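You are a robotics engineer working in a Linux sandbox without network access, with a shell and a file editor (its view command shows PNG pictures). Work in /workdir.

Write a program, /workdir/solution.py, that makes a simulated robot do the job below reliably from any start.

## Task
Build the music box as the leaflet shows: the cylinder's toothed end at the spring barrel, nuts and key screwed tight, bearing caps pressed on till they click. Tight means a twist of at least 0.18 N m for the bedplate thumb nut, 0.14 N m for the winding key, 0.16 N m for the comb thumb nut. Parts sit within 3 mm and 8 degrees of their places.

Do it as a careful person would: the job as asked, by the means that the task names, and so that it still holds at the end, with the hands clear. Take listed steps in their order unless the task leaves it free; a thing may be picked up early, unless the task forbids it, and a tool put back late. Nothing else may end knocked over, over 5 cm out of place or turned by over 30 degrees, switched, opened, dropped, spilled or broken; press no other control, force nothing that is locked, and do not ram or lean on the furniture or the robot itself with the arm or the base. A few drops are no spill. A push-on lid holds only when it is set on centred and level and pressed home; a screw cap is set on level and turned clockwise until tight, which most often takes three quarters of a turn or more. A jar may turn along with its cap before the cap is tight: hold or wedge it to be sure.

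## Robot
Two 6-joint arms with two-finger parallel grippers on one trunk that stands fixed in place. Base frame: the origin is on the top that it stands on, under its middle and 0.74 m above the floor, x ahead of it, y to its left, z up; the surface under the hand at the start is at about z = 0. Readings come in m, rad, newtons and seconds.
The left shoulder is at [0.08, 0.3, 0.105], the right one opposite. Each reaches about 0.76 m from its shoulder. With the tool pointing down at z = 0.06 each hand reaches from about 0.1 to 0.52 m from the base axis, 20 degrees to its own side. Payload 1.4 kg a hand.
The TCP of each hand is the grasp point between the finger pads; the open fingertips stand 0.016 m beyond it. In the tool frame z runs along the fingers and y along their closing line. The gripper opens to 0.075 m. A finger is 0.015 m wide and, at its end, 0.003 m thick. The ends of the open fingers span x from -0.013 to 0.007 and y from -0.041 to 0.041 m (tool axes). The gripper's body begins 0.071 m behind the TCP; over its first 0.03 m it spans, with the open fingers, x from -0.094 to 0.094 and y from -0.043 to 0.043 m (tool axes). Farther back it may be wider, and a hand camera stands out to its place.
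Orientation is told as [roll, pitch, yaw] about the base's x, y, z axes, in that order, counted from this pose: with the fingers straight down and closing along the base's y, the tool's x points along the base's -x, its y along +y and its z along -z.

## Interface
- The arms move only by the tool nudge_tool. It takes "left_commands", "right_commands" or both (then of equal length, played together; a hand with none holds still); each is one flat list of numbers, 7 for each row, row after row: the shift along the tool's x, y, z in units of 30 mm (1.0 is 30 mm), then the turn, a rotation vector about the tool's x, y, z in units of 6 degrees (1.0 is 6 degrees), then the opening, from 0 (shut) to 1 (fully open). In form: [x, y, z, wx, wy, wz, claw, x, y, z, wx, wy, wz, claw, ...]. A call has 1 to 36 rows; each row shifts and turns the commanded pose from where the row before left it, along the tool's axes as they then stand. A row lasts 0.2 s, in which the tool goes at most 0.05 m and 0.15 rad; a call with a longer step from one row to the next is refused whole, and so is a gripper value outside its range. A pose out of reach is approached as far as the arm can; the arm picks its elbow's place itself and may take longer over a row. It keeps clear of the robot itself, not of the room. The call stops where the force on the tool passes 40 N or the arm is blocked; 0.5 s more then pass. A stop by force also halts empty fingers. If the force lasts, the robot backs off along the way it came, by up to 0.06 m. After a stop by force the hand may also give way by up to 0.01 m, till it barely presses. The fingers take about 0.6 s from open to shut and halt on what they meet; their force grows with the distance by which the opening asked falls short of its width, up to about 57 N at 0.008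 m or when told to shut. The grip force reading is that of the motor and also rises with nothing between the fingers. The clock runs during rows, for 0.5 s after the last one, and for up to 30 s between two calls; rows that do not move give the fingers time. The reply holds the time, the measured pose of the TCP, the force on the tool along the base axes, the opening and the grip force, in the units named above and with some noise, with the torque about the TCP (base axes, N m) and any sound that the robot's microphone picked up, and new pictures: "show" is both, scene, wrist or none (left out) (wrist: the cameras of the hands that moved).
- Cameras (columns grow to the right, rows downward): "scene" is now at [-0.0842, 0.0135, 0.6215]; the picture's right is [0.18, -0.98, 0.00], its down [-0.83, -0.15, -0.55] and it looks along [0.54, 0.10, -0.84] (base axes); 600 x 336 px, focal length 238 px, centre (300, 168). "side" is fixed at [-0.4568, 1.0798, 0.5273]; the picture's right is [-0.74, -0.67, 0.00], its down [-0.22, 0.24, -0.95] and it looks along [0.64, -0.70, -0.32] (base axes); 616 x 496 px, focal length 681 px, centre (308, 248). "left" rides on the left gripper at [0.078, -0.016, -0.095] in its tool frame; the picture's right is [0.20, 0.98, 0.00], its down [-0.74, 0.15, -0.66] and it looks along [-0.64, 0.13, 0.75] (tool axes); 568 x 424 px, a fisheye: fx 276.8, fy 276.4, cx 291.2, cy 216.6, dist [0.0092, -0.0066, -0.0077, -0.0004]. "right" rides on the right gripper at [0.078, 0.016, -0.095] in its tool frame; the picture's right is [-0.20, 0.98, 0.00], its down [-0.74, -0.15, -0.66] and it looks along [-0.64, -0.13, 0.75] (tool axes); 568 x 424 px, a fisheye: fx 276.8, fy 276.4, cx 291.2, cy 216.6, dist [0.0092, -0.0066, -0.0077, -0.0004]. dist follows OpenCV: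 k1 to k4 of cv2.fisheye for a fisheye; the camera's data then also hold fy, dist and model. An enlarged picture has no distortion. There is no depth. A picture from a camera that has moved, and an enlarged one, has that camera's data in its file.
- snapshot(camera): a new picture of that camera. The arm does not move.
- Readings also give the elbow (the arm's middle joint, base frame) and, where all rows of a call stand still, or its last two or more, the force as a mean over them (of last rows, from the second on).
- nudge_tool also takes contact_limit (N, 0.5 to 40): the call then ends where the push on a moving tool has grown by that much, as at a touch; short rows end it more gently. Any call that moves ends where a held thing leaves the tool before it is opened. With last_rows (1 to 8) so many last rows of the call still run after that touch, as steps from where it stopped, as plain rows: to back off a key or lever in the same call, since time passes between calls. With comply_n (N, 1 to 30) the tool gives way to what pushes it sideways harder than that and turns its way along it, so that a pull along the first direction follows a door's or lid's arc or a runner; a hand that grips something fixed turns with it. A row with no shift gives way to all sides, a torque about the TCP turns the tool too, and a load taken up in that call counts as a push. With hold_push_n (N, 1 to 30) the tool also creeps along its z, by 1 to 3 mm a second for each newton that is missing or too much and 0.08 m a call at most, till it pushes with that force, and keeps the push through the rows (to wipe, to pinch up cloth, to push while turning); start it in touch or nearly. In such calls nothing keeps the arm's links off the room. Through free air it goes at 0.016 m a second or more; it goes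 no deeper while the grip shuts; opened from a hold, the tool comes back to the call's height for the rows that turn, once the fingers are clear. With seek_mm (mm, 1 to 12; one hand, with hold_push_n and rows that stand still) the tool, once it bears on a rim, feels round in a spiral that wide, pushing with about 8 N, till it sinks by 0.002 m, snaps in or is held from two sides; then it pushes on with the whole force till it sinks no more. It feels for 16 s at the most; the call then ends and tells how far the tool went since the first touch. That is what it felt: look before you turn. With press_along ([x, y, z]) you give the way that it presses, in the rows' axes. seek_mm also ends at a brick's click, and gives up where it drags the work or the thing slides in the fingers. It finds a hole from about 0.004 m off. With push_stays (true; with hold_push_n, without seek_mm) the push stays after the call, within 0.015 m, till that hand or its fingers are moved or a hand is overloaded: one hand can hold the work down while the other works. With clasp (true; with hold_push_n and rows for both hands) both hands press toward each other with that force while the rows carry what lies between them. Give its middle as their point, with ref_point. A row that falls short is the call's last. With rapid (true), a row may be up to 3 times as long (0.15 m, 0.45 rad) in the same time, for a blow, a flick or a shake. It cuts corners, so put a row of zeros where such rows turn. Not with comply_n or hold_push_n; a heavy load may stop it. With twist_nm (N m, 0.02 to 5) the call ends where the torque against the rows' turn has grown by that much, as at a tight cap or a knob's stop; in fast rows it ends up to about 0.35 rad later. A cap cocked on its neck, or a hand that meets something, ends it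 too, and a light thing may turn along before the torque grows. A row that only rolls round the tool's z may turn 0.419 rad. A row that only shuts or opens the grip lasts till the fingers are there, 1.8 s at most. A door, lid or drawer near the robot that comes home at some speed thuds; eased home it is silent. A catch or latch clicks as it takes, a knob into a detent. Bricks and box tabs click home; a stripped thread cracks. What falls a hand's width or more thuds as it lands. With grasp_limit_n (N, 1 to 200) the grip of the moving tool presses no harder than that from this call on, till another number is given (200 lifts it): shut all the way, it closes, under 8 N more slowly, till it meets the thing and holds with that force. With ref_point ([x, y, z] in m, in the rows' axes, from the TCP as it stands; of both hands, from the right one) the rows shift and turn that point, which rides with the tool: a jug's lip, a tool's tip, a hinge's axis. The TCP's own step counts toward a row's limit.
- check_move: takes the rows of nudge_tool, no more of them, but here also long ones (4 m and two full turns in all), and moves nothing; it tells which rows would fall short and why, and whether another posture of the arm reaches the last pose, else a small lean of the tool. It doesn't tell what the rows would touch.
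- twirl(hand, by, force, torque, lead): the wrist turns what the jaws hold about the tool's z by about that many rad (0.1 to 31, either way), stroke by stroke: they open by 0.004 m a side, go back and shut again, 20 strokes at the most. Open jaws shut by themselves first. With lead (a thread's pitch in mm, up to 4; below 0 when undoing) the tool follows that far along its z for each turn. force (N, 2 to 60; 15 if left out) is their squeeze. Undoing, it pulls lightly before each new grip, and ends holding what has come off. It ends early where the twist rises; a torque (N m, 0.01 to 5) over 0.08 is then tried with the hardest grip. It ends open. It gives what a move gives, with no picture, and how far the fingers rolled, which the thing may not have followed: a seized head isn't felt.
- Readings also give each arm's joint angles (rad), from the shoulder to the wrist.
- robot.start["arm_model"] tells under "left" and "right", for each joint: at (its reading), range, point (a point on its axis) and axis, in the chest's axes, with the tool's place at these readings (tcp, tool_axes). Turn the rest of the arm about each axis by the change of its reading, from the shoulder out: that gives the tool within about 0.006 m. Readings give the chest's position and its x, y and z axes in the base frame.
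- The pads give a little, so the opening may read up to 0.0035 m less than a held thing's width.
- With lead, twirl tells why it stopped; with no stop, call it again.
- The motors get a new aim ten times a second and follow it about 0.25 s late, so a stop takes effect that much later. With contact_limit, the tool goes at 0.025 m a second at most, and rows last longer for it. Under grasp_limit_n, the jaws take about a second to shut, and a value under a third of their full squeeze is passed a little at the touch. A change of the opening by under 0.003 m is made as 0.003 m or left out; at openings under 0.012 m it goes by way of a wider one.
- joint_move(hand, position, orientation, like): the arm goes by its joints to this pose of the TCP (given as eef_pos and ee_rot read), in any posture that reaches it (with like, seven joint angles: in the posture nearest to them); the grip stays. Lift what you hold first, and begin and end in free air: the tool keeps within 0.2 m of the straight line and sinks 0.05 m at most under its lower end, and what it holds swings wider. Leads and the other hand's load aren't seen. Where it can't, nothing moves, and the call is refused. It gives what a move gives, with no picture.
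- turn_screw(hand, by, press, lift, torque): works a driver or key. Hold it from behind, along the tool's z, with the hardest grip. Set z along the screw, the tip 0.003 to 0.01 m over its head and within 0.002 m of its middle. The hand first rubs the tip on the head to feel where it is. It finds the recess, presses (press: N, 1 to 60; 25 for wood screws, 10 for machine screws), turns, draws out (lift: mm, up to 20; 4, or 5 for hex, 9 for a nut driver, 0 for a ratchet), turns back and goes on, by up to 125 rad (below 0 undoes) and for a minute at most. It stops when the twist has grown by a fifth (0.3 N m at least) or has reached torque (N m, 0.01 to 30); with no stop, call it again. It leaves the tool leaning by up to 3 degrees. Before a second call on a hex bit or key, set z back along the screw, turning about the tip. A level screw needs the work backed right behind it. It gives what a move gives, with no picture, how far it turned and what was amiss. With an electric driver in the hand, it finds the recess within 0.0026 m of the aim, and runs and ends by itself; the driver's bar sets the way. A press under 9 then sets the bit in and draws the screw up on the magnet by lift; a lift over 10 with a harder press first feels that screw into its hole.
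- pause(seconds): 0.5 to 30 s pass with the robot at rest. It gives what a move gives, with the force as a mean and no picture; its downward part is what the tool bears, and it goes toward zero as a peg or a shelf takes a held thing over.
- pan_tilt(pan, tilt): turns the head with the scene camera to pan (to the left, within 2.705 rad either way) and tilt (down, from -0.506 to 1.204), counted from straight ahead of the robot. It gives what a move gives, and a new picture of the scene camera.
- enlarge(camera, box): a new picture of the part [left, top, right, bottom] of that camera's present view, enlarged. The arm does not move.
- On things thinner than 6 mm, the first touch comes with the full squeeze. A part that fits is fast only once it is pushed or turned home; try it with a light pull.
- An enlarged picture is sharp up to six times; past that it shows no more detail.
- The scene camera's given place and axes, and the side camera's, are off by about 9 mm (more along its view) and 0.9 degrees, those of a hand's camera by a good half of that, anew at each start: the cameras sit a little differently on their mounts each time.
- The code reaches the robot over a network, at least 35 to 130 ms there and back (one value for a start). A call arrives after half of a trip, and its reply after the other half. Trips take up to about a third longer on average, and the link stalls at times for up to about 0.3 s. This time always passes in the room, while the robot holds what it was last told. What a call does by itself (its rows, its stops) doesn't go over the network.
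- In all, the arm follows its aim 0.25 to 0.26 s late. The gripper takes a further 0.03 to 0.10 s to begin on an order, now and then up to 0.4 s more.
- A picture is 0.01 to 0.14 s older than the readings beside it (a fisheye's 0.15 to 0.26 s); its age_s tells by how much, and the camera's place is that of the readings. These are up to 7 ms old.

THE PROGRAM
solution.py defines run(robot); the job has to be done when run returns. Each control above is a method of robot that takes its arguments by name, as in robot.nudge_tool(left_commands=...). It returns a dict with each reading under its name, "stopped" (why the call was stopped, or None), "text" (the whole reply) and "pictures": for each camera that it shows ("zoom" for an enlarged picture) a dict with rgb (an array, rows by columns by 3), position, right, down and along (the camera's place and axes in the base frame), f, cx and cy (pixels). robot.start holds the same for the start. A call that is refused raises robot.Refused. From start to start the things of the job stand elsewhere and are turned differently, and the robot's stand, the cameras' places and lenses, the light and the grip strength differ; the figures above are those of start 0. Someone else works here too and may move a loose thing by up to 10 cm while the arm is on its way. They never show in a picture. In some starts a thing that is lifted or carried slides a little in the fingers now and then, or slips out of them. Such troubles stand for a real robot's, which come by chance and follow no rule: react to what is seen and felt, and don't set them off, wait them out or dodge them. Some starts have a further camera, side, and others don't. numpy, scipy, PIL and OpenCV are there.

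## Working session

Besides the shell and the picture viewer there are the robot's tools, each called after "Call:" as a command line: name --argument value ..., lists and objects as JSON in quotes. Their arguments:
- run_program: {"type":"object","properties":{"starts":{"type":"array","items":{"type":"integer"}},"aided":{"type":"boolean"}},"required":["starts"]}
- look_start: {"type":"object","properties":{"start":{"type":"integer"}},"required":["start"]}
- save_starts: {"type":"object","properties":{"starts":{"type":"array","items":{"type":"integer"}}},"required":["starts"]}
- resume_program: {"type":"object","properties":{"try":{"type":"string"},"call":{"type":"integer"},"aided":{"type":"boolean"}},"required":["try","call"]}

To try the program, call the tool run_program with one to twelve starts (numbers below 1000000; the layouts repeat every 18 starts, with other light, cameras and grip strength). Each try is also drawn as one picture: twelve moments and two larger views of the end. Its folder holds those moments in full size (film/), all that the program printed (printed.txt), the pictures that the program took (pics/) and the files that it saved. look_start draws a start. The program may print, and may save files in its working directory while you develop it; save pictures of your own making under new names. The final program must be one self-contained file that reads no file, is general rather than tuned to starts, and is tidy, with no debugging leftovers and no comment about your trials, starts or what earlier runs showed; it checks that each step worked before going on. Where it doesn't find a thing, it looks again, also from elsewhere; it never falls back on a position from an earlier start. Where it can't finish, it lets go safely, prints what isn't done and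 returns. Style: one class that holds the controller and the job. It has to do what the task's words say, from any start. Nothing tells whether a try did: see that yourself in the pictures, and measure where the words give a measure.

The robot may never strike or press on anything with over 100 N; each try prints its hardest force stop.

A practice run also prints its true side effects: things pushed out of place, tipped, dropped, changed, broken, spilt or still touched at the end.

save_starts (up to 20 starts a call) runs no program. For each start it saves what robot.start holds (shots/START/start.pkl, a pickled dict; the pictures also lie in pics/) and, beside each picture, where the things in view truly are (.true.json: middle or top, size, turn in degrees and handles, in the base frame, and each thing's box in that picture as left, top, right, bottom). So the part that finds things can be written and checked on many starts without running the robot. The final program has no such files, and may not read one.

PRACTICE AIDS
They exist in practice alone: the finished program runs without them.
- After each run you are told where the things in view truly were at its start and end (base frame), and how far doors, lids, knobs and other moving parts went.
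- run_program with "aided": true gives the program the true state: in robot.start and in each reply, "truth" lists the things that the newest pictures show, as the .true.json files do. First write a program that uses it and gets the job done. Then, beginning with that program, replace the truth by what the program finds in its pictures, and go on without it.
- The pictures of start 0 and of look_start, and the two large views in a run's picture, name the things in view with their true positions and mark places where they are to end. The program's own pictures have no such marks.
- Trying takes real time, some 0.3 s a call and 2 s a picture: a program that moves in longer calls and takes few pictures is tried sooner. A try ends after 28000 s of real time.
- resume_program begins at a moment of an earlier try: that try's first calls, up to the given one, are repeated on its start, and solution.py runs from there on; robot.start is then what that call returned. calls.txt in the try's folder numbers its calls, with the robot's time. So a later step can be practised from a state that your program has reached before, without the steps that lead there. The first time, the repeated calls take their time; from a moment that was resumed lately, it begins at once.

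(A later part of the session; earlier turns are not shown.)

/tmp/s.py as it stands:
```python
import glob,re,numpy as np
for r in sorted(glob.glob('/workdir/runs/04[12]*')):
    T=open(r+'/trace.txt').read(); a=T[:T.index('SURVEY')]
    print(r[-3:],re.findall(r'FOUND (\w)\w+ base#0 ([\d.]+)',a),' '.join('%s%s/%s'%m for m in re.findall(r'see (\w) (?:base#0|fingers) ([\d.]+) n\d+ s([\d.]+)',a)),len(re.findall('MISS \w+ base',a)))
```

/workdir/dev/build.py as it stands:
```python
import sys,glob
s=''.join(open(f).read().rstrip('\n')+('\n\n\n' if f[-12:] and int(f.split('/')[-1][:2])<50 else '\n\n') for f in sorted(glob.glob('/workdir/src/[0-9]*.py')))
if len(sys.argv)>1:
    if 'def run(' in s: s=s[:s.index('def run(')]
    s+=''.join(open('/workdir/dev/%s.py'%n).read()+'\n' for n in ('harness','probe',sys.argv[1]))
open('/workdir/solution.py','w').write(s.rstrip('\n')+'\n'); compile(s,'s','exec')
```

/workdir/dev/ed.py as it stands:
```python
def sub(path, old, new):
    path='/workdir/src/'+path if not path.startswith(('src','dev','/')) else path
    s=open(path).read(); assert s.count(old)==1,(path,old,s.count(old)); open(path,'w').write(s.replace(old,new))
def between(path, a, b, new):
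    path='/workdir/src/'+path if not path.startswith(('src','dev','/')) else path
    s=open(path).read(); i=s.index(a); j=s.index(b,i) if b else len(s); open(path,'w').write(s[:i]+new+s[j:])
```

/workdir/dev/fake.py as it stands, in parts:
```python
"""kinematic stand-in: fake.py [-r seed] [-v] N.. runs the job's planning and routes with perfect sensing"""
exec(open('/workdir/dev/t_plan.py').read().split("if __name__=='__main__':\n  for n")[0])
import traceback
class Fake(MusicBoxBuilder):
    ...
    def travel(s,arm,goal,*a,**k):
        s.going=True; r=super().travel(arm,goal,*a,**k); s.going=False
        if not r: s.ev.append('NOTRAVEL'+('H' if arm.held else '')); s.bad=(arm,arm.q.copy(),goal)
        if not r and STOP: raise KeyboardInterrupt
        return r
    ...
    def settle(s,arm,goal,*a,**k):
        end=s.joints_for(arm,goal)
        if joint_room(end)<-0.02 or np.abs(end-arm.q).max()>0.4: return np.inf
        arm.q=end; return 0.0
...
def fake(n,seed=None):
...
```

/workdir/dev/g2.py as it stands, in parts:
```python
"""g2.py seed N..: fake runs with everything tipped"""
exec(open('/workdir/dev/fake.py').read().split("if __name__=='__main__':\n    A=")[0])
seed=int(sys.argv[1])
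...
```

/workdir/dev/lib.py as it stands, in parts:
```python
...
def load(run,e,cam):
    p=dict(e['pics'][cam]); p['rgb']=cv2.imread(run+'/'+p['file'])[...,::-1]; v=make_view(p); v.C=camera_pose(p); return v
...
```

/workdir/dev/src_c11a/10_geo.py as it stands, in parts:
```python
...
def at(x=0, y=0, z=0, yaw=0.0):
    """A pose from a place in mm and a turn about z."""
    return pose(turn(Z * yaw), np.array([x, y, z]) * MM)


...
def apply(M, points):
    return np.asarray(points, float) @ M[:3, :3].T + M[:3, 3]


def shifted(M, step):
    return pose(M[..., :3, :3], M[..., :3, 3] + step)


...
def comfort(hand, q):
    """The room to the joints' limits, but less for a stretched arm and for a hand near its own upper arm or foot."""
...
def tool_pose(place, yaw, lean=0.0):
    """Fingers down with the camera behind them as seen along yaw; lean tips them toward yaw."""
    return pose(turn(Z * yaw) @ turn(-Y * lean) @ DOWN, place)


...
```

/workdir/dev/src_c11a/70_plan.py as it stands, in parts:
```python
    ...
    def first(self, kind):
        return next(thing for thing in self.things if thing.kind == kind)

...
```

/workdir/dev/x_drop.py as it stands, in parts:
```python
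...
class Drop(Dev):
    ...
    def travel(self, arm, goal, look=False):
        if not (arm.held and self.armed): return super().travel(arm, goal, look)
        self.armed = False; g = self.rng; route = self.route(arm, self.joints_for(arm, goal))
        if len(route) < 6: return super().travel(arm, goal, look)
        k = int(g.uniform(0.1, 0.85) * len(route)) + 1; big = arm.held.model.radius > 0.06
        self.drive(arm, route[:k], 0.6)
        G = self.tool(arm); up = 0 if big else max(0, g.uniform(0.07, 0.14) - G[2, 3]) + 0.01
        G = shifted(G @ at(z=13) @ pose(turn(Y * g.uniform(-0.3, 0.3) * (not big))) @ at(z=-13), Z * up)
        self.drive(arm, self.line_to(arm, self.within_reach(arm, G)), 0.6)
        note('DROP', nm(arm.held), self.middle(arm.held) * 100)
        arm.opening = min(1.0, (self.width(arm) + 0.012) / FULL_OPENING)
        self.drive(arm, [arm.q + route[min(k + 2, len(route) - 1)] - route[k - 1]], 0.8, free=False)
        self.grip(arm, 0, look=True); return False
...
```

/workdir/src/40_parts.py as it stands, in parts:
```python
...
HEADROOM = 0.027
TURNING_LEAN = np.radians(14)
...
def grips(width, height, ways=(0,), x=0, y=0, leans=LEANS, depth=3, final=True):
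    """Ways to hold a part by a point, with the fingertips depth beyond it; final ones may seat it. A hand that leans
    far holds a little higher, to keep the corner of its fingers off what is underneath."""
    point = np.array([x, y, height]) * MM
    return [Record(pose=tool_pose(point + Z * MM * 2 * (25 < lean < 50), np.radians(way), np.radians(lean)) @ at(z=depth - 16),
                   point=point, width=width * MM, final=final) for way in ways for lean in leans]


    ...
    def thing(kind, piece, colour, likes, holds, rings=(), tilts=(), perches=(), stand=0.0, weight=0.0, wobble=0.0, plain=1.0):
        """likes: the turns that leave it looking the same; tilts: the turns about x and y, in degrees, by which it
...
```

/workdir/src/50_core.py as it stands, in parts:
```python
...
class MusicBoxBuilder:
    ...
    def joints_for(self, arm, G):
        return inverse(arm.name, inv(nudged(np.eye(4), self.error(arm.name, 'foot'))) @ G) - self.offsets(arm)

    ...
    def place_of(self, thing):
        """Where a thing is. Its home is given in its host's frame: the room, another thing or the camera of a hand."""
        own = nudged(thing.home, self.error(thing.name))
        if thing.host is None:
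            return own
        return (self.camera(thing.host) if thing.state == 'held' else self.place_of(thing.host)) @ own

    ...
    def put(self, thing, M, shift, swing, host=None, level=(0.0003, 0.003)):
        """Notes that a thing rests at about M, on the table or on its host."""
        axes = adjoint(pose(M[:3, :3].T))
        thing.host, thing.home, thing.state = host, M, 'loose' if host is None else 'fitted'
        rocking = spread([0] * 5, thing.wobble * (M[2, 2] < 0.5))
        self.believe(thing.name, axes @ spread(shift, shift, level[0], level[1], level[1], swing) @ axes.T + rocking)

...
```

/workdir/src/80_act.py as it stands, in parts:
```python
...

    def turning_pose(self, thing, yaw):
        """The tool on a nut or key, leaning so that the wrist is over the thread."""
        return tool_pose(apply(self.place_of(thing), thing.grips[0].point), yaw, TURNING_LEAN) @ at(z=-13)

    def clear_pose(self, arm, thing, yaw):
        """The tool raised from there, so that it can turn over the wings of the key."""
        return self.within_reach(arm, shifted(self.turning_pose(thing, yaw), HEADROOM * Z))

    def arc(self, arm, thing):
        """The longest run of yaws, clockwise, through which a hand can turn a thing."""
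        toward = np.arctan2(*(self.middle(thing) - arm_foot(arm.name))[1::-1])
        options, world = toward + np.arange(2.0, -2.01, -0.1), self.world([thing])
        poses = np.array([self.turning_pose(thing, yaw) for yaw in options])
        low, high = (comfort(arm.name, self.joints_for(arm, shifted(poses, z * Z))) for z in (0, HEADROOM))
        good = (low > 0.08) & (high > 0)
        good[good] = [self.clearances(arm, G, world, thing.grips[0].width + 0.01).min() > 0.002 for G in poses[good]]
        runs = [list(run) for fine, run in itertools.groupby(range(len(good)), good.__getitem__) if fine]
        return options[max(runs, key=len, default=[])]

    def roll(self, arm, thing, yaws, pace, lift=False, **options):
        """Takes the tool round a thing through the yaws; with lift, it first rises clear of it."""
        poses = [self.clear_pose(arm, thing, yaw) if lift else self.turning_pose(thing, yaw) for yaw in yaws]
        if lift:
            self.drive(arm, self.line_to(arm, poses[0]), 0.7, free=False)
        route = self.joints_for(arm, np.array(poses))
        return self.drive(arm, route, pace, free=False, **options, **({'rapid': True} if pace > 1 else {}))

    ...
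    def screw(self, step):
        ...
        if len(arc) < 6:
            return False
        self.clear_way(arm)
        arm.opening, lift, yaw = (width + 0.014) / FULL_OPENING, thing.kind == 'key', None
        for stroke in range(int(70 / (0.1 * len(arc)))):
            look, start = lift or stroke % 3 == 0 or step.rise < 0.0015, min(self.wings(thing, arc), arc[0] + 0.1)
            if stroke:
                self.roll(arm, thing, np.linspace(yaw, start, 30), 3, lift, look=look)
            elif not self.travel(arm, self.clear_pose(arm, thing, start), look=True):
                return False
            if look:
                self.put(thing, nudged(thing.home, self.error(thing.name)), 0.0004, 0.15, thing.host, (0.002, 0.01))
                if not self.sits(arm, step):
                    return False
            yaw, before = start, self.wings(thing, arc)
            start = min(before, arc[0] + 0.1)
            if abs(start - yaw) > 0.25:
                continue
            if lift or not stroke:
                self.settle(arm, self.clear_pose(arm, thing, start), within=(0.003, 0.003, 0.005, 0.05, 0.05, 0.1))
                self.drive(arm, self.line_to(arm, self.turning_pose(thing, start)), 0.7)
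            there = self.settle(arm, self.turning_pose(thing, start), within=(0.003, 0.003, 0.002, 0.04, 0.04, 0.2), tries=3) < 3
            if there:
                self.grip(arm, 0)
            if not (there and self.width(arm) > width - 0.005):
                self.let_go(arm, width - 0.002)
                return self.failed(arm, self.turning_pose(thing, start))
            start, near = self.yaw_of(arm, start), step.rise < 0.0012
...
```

```bash
cd /workdir/dev && python3 - <<'E'
from ed import *
between('80_act.py', "    def turning_pose(self", "    def arc(self", '''    def turning_pose(self, thing, yaw, rise=0.0):
        """The tool on a nut or key, or by rise over it, leaning so that the wrist is over the thread."""
        return tool_pose(apply(self.place_of(thing), thing.grips[0].point) + rise * Z, yaw, TURNING_LEAN) @ at(z=-13)

''')
sub('80_act.py', "good = (low > 0.08) & (high > 0)", "good = (low > 0.06) & (high > 0.03)")
sub('80_act.py', "poses = [self.clear_pose(arm, thing, yaw) if lift else self.turning_pose(thing, yaw) for yaw in yaws]", "poses = [self.turning_pose(thing, yaw, HEADROOM * lift) for yaw in yaws]")
sub('80_act.py', "self.travel(arm, self.clear_pose(arm, thing, start), look=True)", "self.travel(arm, self.turning_pose(thing, start, HEADROOM), look=True)")
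sub('80_act.py', "self.settle(arm, self.clear_pose(arm, thing, start), within", "self.settle(arm, self.turning_pose(thing, start, HEADROOM), within")
E
cd /workdir; python3 dev/build.py x_full; cat > /tmp/arcs.py <<'E'
exec(open('/workdir/dev/fake.py').read().split("if __name__=='__main__':\n    A=")[0])
for n in range(18):
    s=fake(n); o=[]
    for st in s.steps[:13]:
        th=next(t for t in s.things if t.kind==st.kind and t.state!='fitted'); st.thing=th; s.put(th,shifted(st.seat,Z*0.004*(st.torque>0)),0.001,0.01,s.first(st.host))
        if st.torque:
            a,arc=max([(a,s.arc(a,th)) for a in s.arms.values()],key=lambda p:len(p[1]))
            o.append('%d/%.0f'%(len(arc),100*comfort(a.name,s.joints_for(a,s.turning_pose(th,arc[0]+0.1*(st.kind=='key'),HEADROOM)))))
    print(n,*o,end='; ')
E
python3 -W ignore /tmp/arcs.py
```

```text
0 39/14 39/6 39/9 37/5 39/4; 1 39/13 39/14 39/6 39/10 27/0; 2 39/14 39/14 39/12 39/11 39/4; 3 39/14 39/14 39/11 39/11 39/4; 4 39/14 39/14 39/12 39/11 39/4; 5 39/14 39/14 39/11 39/11 39/2; 6 39/14 39/14 39/12 39/11 39/4; 7 39/14 39/14 33/5 39/5 33/2; 8 39/14 39/14 39/8 39/6 39/4; 9 39/14 39/14 35/4 39/4 35/0; 10 39/14 39/14 39/5 39/11 37/1; 11 39/14 39/14 39/11 39/9 39/4; 12 39/14 39/14 39/12 39/11 39/4; 13 39/14 39/6 39/8 37/4 39/3; 14 39/14 39/6 39/9 37/5 39/4; 15 39/14 39/14 39/11 39/11 39/3; 16 18/14 39/14 39/5 39/8 39/3; 17 39/14 39/14 39/6 39/7 39/4; 
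```

```bash
cd /workdir; cat dev/slips.py | head -20; python3 - <<'E'
import pickle,glob,numpy as np
np.set_printoptions(precision=2,suppress=True,linewidth=200)
for d in sorted(glob.glob('/workdir/runs/04[12456]*')):
    L=pickle.load(open(d+'/log.pkl','rb'))
    for i,e in enumerate(L):
        if 'left the tool' in (e.get('stopped') or ''):
            h='left' if 'left hand' in e['stopped'] else 'right'; p=[x for x in L[:i] if 'clock' in x and x['name']!='enlarge'][-1]
            print(d[-12:],e['n'],e['tag'],e['stopped'][:18],'of',e['rows'],'from',p['tool'][h][:3,3],'at',e['tool'][h][:3,3],'aim',e['aim'][h][:3,3])
E
```

```text
import sys,glob,pickle,numpy as np
np.set_printoptions(precision=3,suppress=True)
for p in sys.argv[1:]:
  for r in sorted(glob.glob('/workdir/runs/%s*'%p)):
    try: L=[e for e in pickle.load(open(r+'/log.pkl','rb')) if 'left_eef_pos' in e]
    except OSError: continue
    for i,e in enumerate(L):
        if 'left the tool' in e['text']:
            h='left' if '(left hand)' in e['text'] else 'right'
            j=max(k for k in range(i) if L[k][h+'_finger_force']>8 and L[k-1][h+'_finger_force']<=8)
            print(r[-12:],e['n'],e['tag'],h,'gripped at',L[j]['tool'][h][:3,3],'+%.1fs'%(e['clock']-L[j]['clock']),'calls',i-j,'moved',e['tool'][h][:3,3]-L[j]['tool'][h][:3,3],'row',e['text'].split('stopped in row')[1][:3],'of',e['rows'],'w %.3f'%e[h+'_grip_width'],'thud' if 'thud' in e['text']+L[i+1]['text'] else '')
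041_start200 703 barrel stopped in row 5 ( of 24 from [0.36 0.69 0.04] at [0.35 0.69 0.09] aim [0.37 0.68 0.06]
041_start200 954 key stopped in row 6 ( of 28 from [0.13 0.47 0.04] at [0.15 0.48 0.07] aim [0.13 0.46 0.05]
042_start216 209 bedplate nut stopped in row 7 ( of 36 from [0.33 0.28 0.04] at [0.33 0.28 0.11] aim [0.33 0.29 0.05]
042_start217 621 governor stopped in row 16  of 19 from [ 0.41 -0.5   0.04] at [ 0.4  -0.21  0.07] aim [ 0.4  -0.51  0.06]
042_start219 552 comb nut stopped in row 5 ( of 25 from [ 0.3  -0.05  0.04] at [ 0.29 -0.04  0.12] aim [ 0.3  -0.05  0.06]
042_start220 994 middle bell stopped in row 6 ( of 24 from [0.2  0.14 0.05] at [0.21 0.14 0.17] aim [0.21 0.14 0.06]
044_start313 541 comb nut stopped in row 6 ( of 25 from [ 0.47 -0.4   0.04] at [ 0.47 -0.3   0.08] aim [ 0.47 -0.4   0.06]
044_start313 893 middle bell stopped in row 6 ( of 16 from [ 0.44 -0.24  0.05] at [ 0.47 -0.15  0.13] aim [ 0.44 -0.24  0.07]
045_start401 223 cylinder stopped in row 8 ( of 8 from [0.5  0.04 0.03] at [0.5  0.04 0.06] aim [0.5  0.05 0.01]
045_start402 1344 comb nut stopped in row 7 ( of 22 from [ 0.5  -0.17  0.04] at [ 0.49 -0.02  0.09] aim [ 0.51 -0.16  0.06]
045_start402 1384 comb nut stopped in row 31  of 33 from [ 0.5  -0.12  0.04] at [ 0.24 -0.16  0.03] aim [ 0.51 -0.11  0.06]
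045_start402 1938 middle bell stopped in row 7 ( of 7 from [0.17 0.   0.03] at [0.17 0.01 0.05] aim [ 0.16 -0.    0.02]
045_start402 1961 middle bell stopped in row 7 ( of 7 from [0.18 0.01 0.04] at [0.18 0.01 0.05] aim [0.17 0.   0.03]
045_start405 693 comb nut stopped in row 7 ( of 7 from [ 0.46 -0.2   0.02] at [ 0.46 -0.2   0.03] aim [ 0.46 -0.19  0.01]
046_start545 97 bedplate stopped in row 8 ( of 9 from [0.42 0.66 0.02] at [0.43 0.66 0.05] aim [0.42 0.64 0.  ]
046_start545 999 small bell stopped in row 11  of 18 from [0.19 0.14 0.05] at [0.41 0.21 0.16] aim [0.19 0.15 0.05]
```

```bash
cd /workdir; sed -i 's/k = int(g.uniform(0.1, 0.85) \* len(route)) + 1/k = int((0.08 + 0.75 * g.random() ** 2) * len(route)) + 1/' dev/x_drop.py; python3 dev/build.py x_drop; python3 -W ignore dev/fake.py 1 7 | cut -c1-200
```

```text
1 29s (17) path 91 z 107/169 key: l20 l55 r10 /2.4
7 25s (14) path 91 z 103/174 key: l0 l55 l10 /3.2
```

Call:
run_program --starts '[720,721,723,724,726,727,730,731,732,734,736,737]'

```text
start 720: the program ran to its end; ended at 4396 s after 3594 calls; force stops 1, the hardest at 46 N; side effects: none; picture: runs/048_start720/film.png
truly, at the start (base frame, m): bedplate middle [0.457, 0.401, 0.026], turned -86.0 degrees; spring barrel middle [0.342, 0.457, 0.012], turned 11.0 degrees; pinned cylinder middle [0.459, -0.19, 0.018], turned -93.0 degrees; steel comb middle [0.356, -0.125, 0.006], turned 7.0 degrees; governor middle [0.434, -0.375, 0.024], turned -89.0 degrees; governor fan middle [0.361, -0.313, 0.007], turned 63.0 degrees; large bell middle [0.594, -0.176, 0.013], turned 179.0 degrees; middle bell middle [0.17, 0.104, 0.013], turned -142.0 degrees; small bell middle [0.293, -0.356, 0.013], turned -140.0 degrees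; bedplate thumb nut middle [0.327, 0.279, 0.009], turned 177.0 degrees; bedplate thumb nut middle [0.256, 0.279, 0.009], turned -54.0 degrees; winding key middle [0.229, 0.213, 0.007], turned -20.0 degrees; bearing cap middle [0.244, 0.418, 0.008], turned -125.0 degrees; bearing cap middle [0.123, 0.358, 0.008], turned 119.0 degrees; comb thumb nut middle [0.262, -0.179, 0.009], turned -93.0 degrees; comb thumb nut middle [0.355, -0.227, 0.009], turned -150.0 degrees
truly, at the end (base frame, m): bedplate middle [0.375, 0.08, 0.055], turned -90.0 degrees; spring barrel middle [0.404, 0.182, 0.046], turned 144.0 degrees; pinned cylinder middle [0.389, 0.079, 0.058], turned -91.0 degrees; steel comb middle [0.349, 0.081, 0.063], turned -90.0 degrees; governor middle [0.401, -0.021, 0.058], turned 180.0 degrees; governor fan middle [0.401, -0.021, 0.071], turned -1.0 degrees; large bell middle [0.462, 0.142, 0.088], turned 8.0 degrees; middle bell middle [0.462, 0.08, 0.088], turned -132.0 degrees; small bell middle [0.463, 0.024, 0.088], turned -67.0 degrees; bedplate thumb nut middle [0.338, -0.02, 0.049], turned -17.0 degrees; bedplate thumb nut middle [0.339, 0.18, 0.049], turned -5.0 degrees; winding key middle [0.403, 0.181, 0.076], turned -179.0 degrees; bearing cap middle [0.389, 0.146, 0.076], turned -92.0 degrees; bearing cap middle [0.388, 0.014, 0.076], turned 90.0 degrees; comb thumb nut middle [0.339, 0.118, 0.083], turned -37.0 degrees; comb thumb nut middle [0.338, 0.044, 0.083], turned -106.0 degrees
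The music box is built.

start 721: the program ran to its end; ended at 1863 s after 1441 calls; force stops 0; side effects: none; picture: runs/048_start721/film.png
truly, at the start (base frame, m): bedplate middle [0.47, 0.185, 0.026], turned -90.0 degrees; spring barrel middle [0.357, 0.214, 0.012], turned -37.0 degrees; pinned cylinder middle [0.602, -0.415, 0.018], turned 150.0 degrees; steel comb middle [0.379, -0.365, 0.006], turned -16.0 degrees; governor middle [0.4, -0.509, 0.024], turned 58.0 degrees; governor fan middle [0.399, -0.435, 0.007], turned -154.0 degrees; large bell middle [0.237, 0.03, 0.013], turned -16.0 degrees; middle bell middle [0.244, -0.421, 0.013], turned 1.0 degrees; small bell middle [0.255, -0.164, 0.013], turned -24.0 degrees; bedplate thumb nut middle [0.306, 0.08, 0.009], turned 108.0 degrees; bedplate thumb nut middle [0.269, 0.126, 0.009], turned 83.0 degrees; winding key middle [0.078, -0.01, 0.007], turned 98.0 degrees; bearing cap middle [0.2, 0.145, 0.008], turned 24.0 degrees; bearing cap middle [0.372, 0.316, 0.008], turned 85.0 degrees; comb thumb nut middle [0.455, -0.431, 0.009], turned 52.0 degrees; comb thumb nut middle [0.536, -0.512, 0.009], turned 25.0 degrees
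truly, at the end (base frame, m): bedplate middle [0.375, -0.119, 0.055], turned -90.0 degrees; spring barrel middle [0.402, -0.018, 0.046], turned -109.0 degrees; pinned cylinder middle [0.388, -0.118, 0.058], turned -90.0 degrees; steel comb middle [0.349, -0.119, 0.063], turned -91.0 degrees; governor middle [0.401, -0.22, 0.058], turned 90.0 degrees; governor fan middle [0.4, -0.22, 0.071], turned -91.0 degrees; large bell middle [0.462, -0.058, 0.088], turned -82.0 degrees; middle bell middle [0.463, -0.12, 0.088], turned 53.0 degrees; small bell middle [0.462, -0.176, 0.088], turned -65.0 degrees; bedplate thumb nut middle [0.338, -0.22, 0.049], turned 22.0 degrees; bedplate thumb nut middle [0.338, -0.02, 0.049], turned -94.0 degrees; winding key middle [0.402, -0.018, 0.076], turned -122.0 degrees; bearing cap middle [0.388, -0.053, 0.076], turned 88.0 degrees; bearing cap middle [0.387, -0.185, 0.076], turned -90.0 degrees; comb thumb nut middle [0.338, -0.082, 0.083], turned -106.0 degrees; comb thumb nut middle [0.337, -0.156, 0.083], turned -112.0 degrees
The music box is built.

start 723: the program did not end by itself; ended at 11367 s after 13273 calls; force stops 0; side effects: none; picture: runs/048_start723/film.png
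truly, at the start (base frame, m): bedplate middle [0.478, 0.664, 0.026], turned 85.0 degrees; spring barrel middle [0.34, 0.728, 0.012], turned 69.0 degrees; pinned cylinder middle [0.491, -0.028, 0.018], turned -92.0 degrees; steel comb middle [0.418, 0.039, 0.006], turned 101.0 degrees; governor middle [0.354, 0.057, 0.024], turned -127.0 degrees; governor fan middle [0.394, -0.17, 0.007], turned -153.0 degrees; large bell middle [0.172, 0.257, 0.013], turned 174.0 degrees; middle bell middle [0.661, -0.065, 0.013], turned 33.0 degrees; small bell middle [0.226, 0.035, 0.013], turned -111.0 degrees; bedplate thumb nut middle [0.309, 0.554, 0.009], turned 13.0 degrees; bedplate thumb nut middle [0.292, 0.492, 0.009], turned 7.0 degrees; winding key middle [0.229, 0.52, 0.007], turned -142.0 degrees; bearing cap middle [0.196, 0.446, 0.008], turned -113.0 degrees; bearing cap middle [0.252, 0.632, 0.008], turned -126.0 degrees; comb thumb nut middle [0.297, -0.048, 0.009], turned -22.0 degrees; comb thumb nut middle [0.495, -0.156, 0.009], turned 173.0 degrees
truly, at the end (base frame, m): bedplate middle [0.374, 0.281, 0.055], turned -90.0 degrees; spring barrel middle [0.401, 0.382, 0.046], turned -111.0 degrees; pinned cylinder middle [0.387, 0.28, 0.058], turned -90.0 degrees; steel comb middle [0.347, 0.281, 0.063], turned -90.0 degrees; governor middle [0.401, 0.18, 0.058], turned 90.0 degrees; governor fan middle [0.401, 0.18, 0.071], turned -89.0 degrees; large bell middle [0.261, 0.26, 0.014], turned -33.0 degrees; middle bell middle [0.661, -0.065, 0.013], turned 33.0 degrees; small bell middle [0.226, 0.035, 0.013], turned -111.0 degrees; bedplate thumb nut middle [0.338, 0.38, 0.049], turned -60.0 degrees; bedplate thumb nut middle [0.338, 0.18, 0.049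], turned 95.0 degrees; winding key middle [0.402, 0.382, 0.076], turned 61.0 degrees; bearing cap middle [0.387, 0.215, 0.076], turned 89.0 degrees; bearing cap middle [0.387, 0.347, 0.076], turned -90.0 degrees; comb thumb nut middle [0.337, 0.318, 0.083], turned 8.0 degrees; comb thumb nut middle [0.337, 0.244, 0.083], turned -165.0 degrees

start 724: the program ran to its end; ended at 1173 s after 945 calls; force stops 0; side effects: none; picture: runs/048_start724/film.png
truly, at the start (base frame, m): bedplate middle [0.467, 0.581, 0.026], turned -93.0 degrees; spring barrel middle [0.34, 0.71, 0.012], turned 172.0 degrees; pinned cylinder middle [0.627, 0.029, 0.018], turned 6.0 degrees; steel comb middle [0.532, -0.145, 0.006], turned 158.0 degrees; governor middle [0.319, -0.239, 0.024], turned 167.0 degrees; governor fan middle [0.202, -0.037, 0.007], turned 0.0 degrees; large bell middle [0.333, -0.073, 0.013], turned -72.0 degrees; middle bell middle [0.208, 0.141, 0.013], turned -28.0 degrees; small bell middle [0.25, -0.08, 0.013], turned 10.0 degrees; bedplate thumb nut middle [0.321, 0.531, 0.009], turned -115.0 degrees; bedplate thumb nut middle [0.261, 0.541, 0.009], turned 6.0 degrees; winding key middle [0.174, 0.393, 0.007], turned 48.0 degrees; bearing cap middle [0.253, 0.591, 0.008], turned -111.0 degrees; bearing cap middle [0.233, 0.649, 0.008], turned -39.0 degrees; comb thumb nut middle [0.374, 0.066, 0.009], turned -120.0 degrees; comb thumb nut middle [0.446, -0.224, 0.009], turned 46.0 degrees
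truly, at the end (base frame, m): bedplate middle [0.374, 0.279, 0.055], turned -90.0 degrees; spring barrel middle [0.402, 0.379, 0.046], turned 59.0 degrees; pinned cylinder middle [0.387, 0.279, 0.058], turned -90.0 degrees; steel comb middle [0.348, 0.28, 0.063], turned -90.0 degrees; governor middle [0.4, 0.178, 0.058], turned -90.0 degrees; governor fan middle [0.4, 0.178, 0.071], turned -90.0 degrees; large bell middle [0.461, 0.342, 0.088], turned -20.0 degrees; middle bell middle [0.461, 0.28, 0.088], turned -85.0 degrees; small bell middle [0.461, 0.223, 0.088], turned 40.0 degrees; bedplate thumb nut middle [0.338, 0.18, 0.049], turned 9.0 degrees; bedplate thumb nut middle [0.338, 0.38, 0.049], turned 4.0 degrees; winding key middle [0.402, 0.38, 0.076], turned 62.0 degrees; bearing cap middle [0.388, 0.345, 0.076], turned -90.0 degrees; bearing cap middle [0.387, 0.213, 0.076], turned -90.0 degrees; comb thumb nut middle [0.338, 0.316, 0.083], turned -45.0 degrees; comb thumb nut middle [0.337, 0.242, 0.083], turned 136.0 degrees
The music box is built.

start 726: the program ran to its end; ended at 1271 s after 1051 calls; force stops 0; side effects: none; picture: runs/048_start726/film.png
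truly, at the start (base frame, m): bedplate middle [0.47, 0.535, 0.026], turned -90.0 degrees; spring barrel middle [0.317, 0.634, 0.012], turned -50.0 degrees; pinned cylinder middle [0.608, -0.061, 0.018], turned -69.0 degrees; steel comb middle [0.424, -0.004, 0.006], turned -18.0 degrees; governor middle [0.316, -0.022, 0.024], turned 91.0 degrees; governor fan middle [0.192, -0.092, 0.007], turned 59.0 degrees; large bell middle [0.219, 0.241, 0.013], turned -134.0 degrees; middle bell middle [0.173, 0.004, 0.013], turned -90.0 degrees; small bell middle [0.303, -0.07, 0.013], turned 169.0 degrees; bedplate thumb nut middle [0.253, 0.321, 0.009], turned -105.0 degrees; bedplate thumb nut middle [0.368, 0.497, 0.009], turned -71.0 degrees; winding key middle [0.231, 0.393, 0.007], turned -141.0 degrees; bearing cap middle [0.195, 0.53, 0.008], turned -150.0 degrees; bearing cap middle [0.269, 0.704, 0.008], turned -111.0 degrees; comb thumb nut middle [0.392, -0.127, 0.009], turned 7.0 degrees; comb thumb nut middle [0.506, -0.164, 0.009], turned -114.0 degrees
truly, at the end (base frame, m): bedplate middle [0.376, 0.23, 0.055], turned -90.0 degrees; spring barrel middle [0.402, 0.331, 0.046], turned 98.0 degrees; pinned cylinder middle [0.389, 0.231, 0.058], turned -90.0 degrees; steel comb middle [0.349, 0.231, 0.063], turned -90.0 degrees; governor middle [0.403, 0.128, 0.058], turned 0.0 degrees; governor fan middle [0.403, 0.128, 0.071], turned -176.0 degrees; large bell middle [0.462, 0.292, 0.088], turned 178.0 degrees; middle bell middle [0.462, 0.23, 0.088], turned -37.0 degrees; small bell middle [0.461, 0.174, 0.088], turned -85.0 degrees; bedplate thumb nut middle [0.338, 0.13, 0.049], turned 24.0 degrees; bedplate thumb nut middle [0.338, 0.33, 0.049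], turned 109.0 degrees; winding key middle [0.403, 0.331, 0.076], turned -74.0 degrees; bearing cap middle [0.389, 0.164, 0.076], turned -91.0 degrees; bearing cap middle [0.389, 0.296, 0.076], turned 90.0 degrees; comb thumb nut middle [0.339, 0.267, 0.083], turned 39.0 degrees; comb thumb nut middle [0.339, 0.193, 0.083], turned 179.0 degrees
The music box is built.

start 727: the program did not end by itself; ended at 10768 s after 14352 calls; force stops 0; side effects: none; picture: runs/048_start727/film.png
truly, at the start (base frame, m): bedplate middle [0.602, 0.324, 0.026], turned -177.0 degrees; spring barrel middle [0.452, 0.454, 0.012], turned -5.0 degrees; pinned cylinder middle [0.57, -0.272, 0.018], turned 114.0 degrees; steel comb middle [0.209, 0.026, 0.006], turned 74.0 degrees; governor middle [0.439, -0.509, 0.024], turned -34.0 degrees; governor fan middle [0.327, -0.427, 0.007], turned 59.0 degrees; large bell middle [0.31, -0.225, 0.013], turned 105.0 degrees; middle bell middle [0.443, -0.247, 0.013], turned -140.0 degrees; small bell middle [0.353, -0.504, 0.013], turned -176.0 degrees; bedplate thumb nut middle [0.354, 0.229, 0.009], turned 62.0 degrees; bedplate thumb nut middle [0.279, 0.342, 0.009], turned -135.0 degrees; winding key middle [0.259, 0.202, 0.007], turned 27.0 degrees; bearing cap middle [0.364, 0.169, 0.008], turned 74.0 degrees; bearing cap middle [0.41, 0.268, 0.008], turned 24.0 degrees; comb thumb nut middle [0.396, -0.31, 0.009], turned -138.0 degrees; comb thumb nut middle [0.465, -0.408, 0.009], turned -44.0 degrees
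truly, at the end (base frame, m): bedplate middle [0.375, -0.02, 0.055], turned -90.0 degrees; spring barrel middle [0.403, 0.082, 0.046], turned 119.0 degrees; pinned cylinder middle [0.388, -0.019, 0.058], turned -90.0 degrees; steel comb middle [0.348, -0.02, 0.063], turned -90.0 degrees; governor middle [0.401, -0.12, 0.058], turned 0.0 degrees; governor fan middle [0.401, -0.12, 0.071], turned 0.0 degrees; large bell middle [0.462, 0.042, 0.088], turned 141.0 degrees; middle bell middle [0.462, -0.02, 0.088], turned -121.0 degrees; small bell middle [0.561, -0.141, 0.013], turned 5.0 degrees; bedplate thumb nut middle [0.338, 0.08, 0.049], turned -132.0 degrees; bedplate thumb nut middle [0.338, -0.12, 0.049], turned -145.0 degrees; winding key middle [0.403, 0.081, 0.076], turned -61.0 degrees; bearing cap middle [0.388, -0.086, 0.076], turned -90.0 degrees; bearing cap middle [0.389, 0.046, 0.076], turned -92.0 degrees; comb thumb nut middle [0.338, -0.056, 0.083], turned 36.0 degrees; comb thumb nut middle [0.338, 0.018, 0.083], turned 15.0 degrees

start 730: the program ran to its end; ended at 1850 s after 1446 calls; force stops 0; side effects: none; picture: runs/048_start730/film.png
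truly, at the start (base frame, m): bedplate middle [0.42, 0.235, 0.026], turned -90.0 degrees; spring barrel middle [0.237, 0.283, 0.012], turned -107.0 degrees; pinned cylinder middle [0.387, -0.27, 0.018], turned 11.0 degrees; steel comb middle [0.567, -0.518, 0.006], turned -130.0 degrees; governor middle [0.254, -0.254, 0.024], turned 174.0 degrees; governor fan middle [0.316, -0.346, 0.007], turned 149.0 degrees; large bell middle [0.111, -0.148, 0.013], turned -29.0 degrees; middle bell middle [0.355, -0.453, 0.013], turned 106.0 degrees; small bell middle [0.183, -0.319, 0.013], turned 101.0 degrees; bedplate thumb nut middle [0.314, 0.153, 0.009], turned -11.0 degrees; bedplate thumb nut middle [0.313, 0.245, 0.009], turned -92.0 degrees; winding key middle [0.167, 0.089, 0.007], turned 45.0 degrees; bearing cap middle [0.267, 0.148, 0.008], turned 20.0 degrees; bearing cap middle [0.153, 0.21, 0.008], turned 117.0 degrees; comb thumb nut middle [0.464, -0.38, 0.009], turned 18.0 degrees; comb thumb nut middle [0.13, -0.436, 0.009], turned -96.0 degrees
truly, at the end (base frame, m): bedplate middle [0.325, -0.07, 0.055], turned -91.0 degrees; spring barrel middle [0.353, 0.031, 0.046], turned 69.0 degrees; pinned cylinder middle [0.338, -0.071, 0.058], turned -90.0 degrees; steel comb middle [0.299, -0.071, 0.063], turned -91.0 degrees; governor middle [0.351, -0.171, 0.058], turned 0.0 degrees; governor fan middle [0.35, -0.171, 0.071], turned 90.0 degrees; large bell middle [0.412, -0.008, 0.088], turned 23.0 degrees; middle bell middle [0.412, -0.07, 0.088], turned 117.0 degrees; small bell middle [0.412, -0.126, 0.088], turned 146.0 degrees; bedplate thumb nut middle [0.288, -0.17, 0.049], turned 179.0 degrees; bedplate thumb nut middle [0.288, 0.03, 0.049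], turned -136.0 degrees; winding key middle [0.353, 0.03, 0.076], turned -91.0 degrees; bearing cap middle [0.339, -0.004, 0.076], turned -91.0 degrees; bearing cap middle [0.338, -0.136, 0.076], turned -89.0 degrees; comb thumb nut middle [0.288, -0.033, 0.083], turned 78.0 degrees; comb thumb nut middle [0.288, -0.107, 0.083], turned -154.0 degrees
The music box is built.

start 731: the program did not end by itself; ended at 17619 s after 11626 calls; force stops 0; side effects: none; picture: runs/048_start731/film.png
truly, at the start (base frame, m): bedplate middle [0.47, 0.485, 0.026], turned -90.0 degrees; spring barrel middle [0.338, 0.59, 0.012], turned -177.0 degrees; pinned cylinder middle [0.487, -0.116, 0.018], turned -99.0 degrees; steel comb middle [0.389, -0.32, 0.006], turned -98.0 degrees; governor middle [0.286, -0.016, 0.024], turned 61.0 degrees; governor fan middle [0.502, -0.007, 0.007], turned 132.0 degrees; large bell middle [0.198, -0.185, 0.013], turned 132.0 degrees; middle bell middle [0.217, -0.072, 0.013], turned 42.0 degrees; small bell middle [0.409, -0.181, 0.013], turned 21.0 degrees; bedplate thumb nut middle [0.362, 0.406, 0.009], turned -132.0 degrees; bedplate thumb nut middle [0.306, 0.395, 0.009], turned 73.0 degrees; winding key middle [0.193, 0.324, 0.007], turned 169.0 degrees; bearing cap middle [0.262, 0.487, 0.008], turned 133.0 degrees; bearing cap middle [0.219, 0.442, 0.008], turned -180.0 degrees; comb thumb nut middle [0.362, -0.008, 0.009], turned 0.0 degrees; comb thumb nut middle [0.286, -0.121, 0.009], turned 71.0 degrees
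truly, at the end (base frame, m): bedplate middle [0.375, 0.181, 0.055], turned -90.0 degrees; spring barrel middle [0.338, 0.59, 0.012], turned -177.0 degrees; pinned cylinder middle [0.388, 0.182, 0.058], turned -90.0 degrees; steel comb middle [0.295, -0.041, 0.022], turned -27.0 degrees; governor middle [0.287, -0.012, 0.024], turned 63.0 degrees; governor fan middle [0.502, -0.007, 0.007], turned 132.0 degrees; large bell middle [0.198, -0.185, 0.013], turned 132.0 degrees; middle bell middle [0.217, -0.072, 0.013], turned 42.0 degrees; small bell middle [0.409, -0.181, 0.013], turned 21.0 degrees; bedplate thumb nut middle [0.338, 0.08, 0.049], turned 168.0 degrees; bedplate thumb nut middle [0.338, 0.28, 0.049], turned 41.0 degrees; winding key middle [0.193, 0.324, 0.007], turned 169.0 degrees; bearing cap middle [0.388, 0.247, 0.076], turned -89.0 degrees; bearing cap middle [0.387, 0.115, 0.076], turned -90.0 degrees; comb thumb nut middle [0.362, -0.008, 0.009], turned 0.0 degrees; comb thumb nut middle [0.286, -0.121, 0.009], turned 71.0 degrees

start 732: the program ran to its end; ended at 1558 s after 1174 calls; force stops 0; side effects: none; picture: runs/048_start732/film.png
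truly, at the start (base frame, m): bedplate middle [0.47, 0.585, 0.026], turned -90.0 degrees; spring barrel middle [0.306, 0.667, 0.012], turned -122.0 degrees; pinned cylinder middle [0.474, 0.009, 0.018], turned -97.0 degrees; steel comb middle [0.218, 0.134, 0.006], turned 92.0 degrees; governor middle [0.501, -0.152, 0.024], turned 85.0 degrees; governor fan middle [0.286, 0.01, 0.007], turned 177.0 degrees; large bell middle [0.392, 0.068, 0.013], turned -88.0 degrees; middle bell middle [0.167, -0.061, 0.013], turned -71.0 degrees; small bell middle [0.297, -0.055, 0.013], turned -171.0 degrees; bedplate thumb nut middle [0.366, 0.488, 0.009], turned 178.0 degrees; bedplate thumb nut middle [0.348, 0.543, 0.009], turned 144.0 degrees; winding key middle [0.193, 0.442, 0.007], turned -39.0 degrees; bearing cap middle [0.294, 0.538, 0.008], turned 37.0 degrees; bearing cap middle [0.205, 0.596, 0.008], turned -52.0 degrees; comb thumb nut middle [0.357, -0.155, 0.009], turned -10.0 degrees; comb thumb nut middle [0.394, -0.248, 0.009], turned -168.0 degrees
truly, at the end (base frame, m): bedplate middle [0.374, 0.281, 0.055], turned -90.0 degrees; spring barrel middle [0.401, 0.381, 0.046], turned 137.0 degrees; pinned cylinder middle [0.387, 0.281, 0.058], turned -90.0 degrees; steel comb middle [0.347, 0.282, 0.063], turned -90.0 degrees; governor middle [0.4, 0.18, 0.058], turned 180.0 degrees; governor fan middle [0.4, 0.181, 0.071], turned 86.0 degrees; large bell middle [0.462, 0.342, 0.088], turned 93.0 degrees; middle bell middle [0.462, 0.28, 0.088], turned -161.0 degrees; small bell middle [0.462, 0.224, 0.088], turned -118.0 degrees; bedplate thumb nut middle [0.338, 0.18, 0.049], turned -134.0 degrees; bedplate thumb nut middle [0.338, 0.38, 0.049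], turned 160.0 degrees; winding key middle [0.401, 0.382, 0.076], turned 61.0 degrees; bearing cap middle [0.387, 0.215, 0.076], turned -89.0 degrees; bearing cap middle [0.387, 0.347, 0.076], turned -90.0 degrees; comb thumb nut middle [0.337, 0.244, 0.083], turned 95.0 degrees; comb thumb nut middle [0.337, 0.318, 0.083], turned -94.0 degrees
The music box is built.

start 734: the program ran to its end; ended at 1361 s after 1034 calls; force stops 0; side effects: none; picture: runs/048_start734/film.png
truly, at the start (base frame, m): bedplate middle [0.57, 0.426, 0.026], turned -151.0 degrees; spring barrel middle [0.341, 0.424, 0.012], turned -116.0 degrees; pinned cylinder middle [0.484, -0.186, 0.018], turned 84.0 degrees; steel comb middle [0.175, -0.086, 0.006], turned -111.0 degrees; governor middle [0.264, -0.157, 0.024], turned -104.0 degrees; governor fan middle [0.456, -0.296, 0.007], turned -53.0 degrees; large bell middle [0.373, -0.423, 0.013], turned 84.0 degrees; middle bell middle [0.418, -0.237, 0.013], turned 97.0 degrees; small bell middle [0.51, -0.298, 0.013], turned 178.0 degrees; bedplate thumb nut middle [0.252, 0.246, 0.009], turned -4.0 degrees; bedplate thumb nut middle [0.487, 0.279, 0.009], turned -99.0 degrees; winding key middle [0.158, 0.288, 0.007], turned 160.0 degrees; bearing cap middle [0.231, 0.471, 0.008], turned 158.0 degrees; bearing cap middle [0.273, 0.487, 0.008], turned 177.0 degrees; comb thumb nut middle [0.545, -0.229, 0.009], turned -116.0 degrees; comb thumb nut middle [0.295, -0.279, 0.009], turned -50.0 degrees
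truly, at the end (base frame, m): bedplate middle [0.375, 0.081, 0.055], turned -90.0 degrees; spring barrel middle [0.401, 0.182, 0.046], turned -145.0 degrees; pinned cylinder middle [0.388, 0.08, 0.058], turned -90.0 degrees; steel comb middle [0.348, 0.081, 0.063], turned -90.0 degrees; governor middle [0.401, -0.02, 0.058], turned 0.0 degrees; governor fan middle [0.402, -0.021, 0.071], turned 16.0 degrees; large bell middle [0.463, 0.142, 0.088], turned 24.0 degrees; middle bell middle [0.462, 0.081, 0.088], turned 126.0 degrees; small bell middle [0.462, 0.024, 0.088], turned -137.0 degrees; bedplate thumb nut middle [0.338, 0.18, 0.049], turned 24.0 degrees; bedplate thumb nut middle [0.338, -0.02, 0.049], turned 74.0 degrees; winding key middle [0.401, 0.182, 0.076], turned -90.0 degrees; bearing cap middle [0.388, 0.015, 0.076], turned 90.0 degrees; bearing cap middle [0.387, 0.147, 0.076], turned 91.0 degrees; comb thumb nut middle [0.338, 0.043, 0.083], turned -68.0 degrees; comb thumb nut middle [0.338, 0.117, 0.083], turned -67.0 degrees
The music box is built.

start 736: the simulator could not run this start; take another

start 737: the simulator could not run this start; take another
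```

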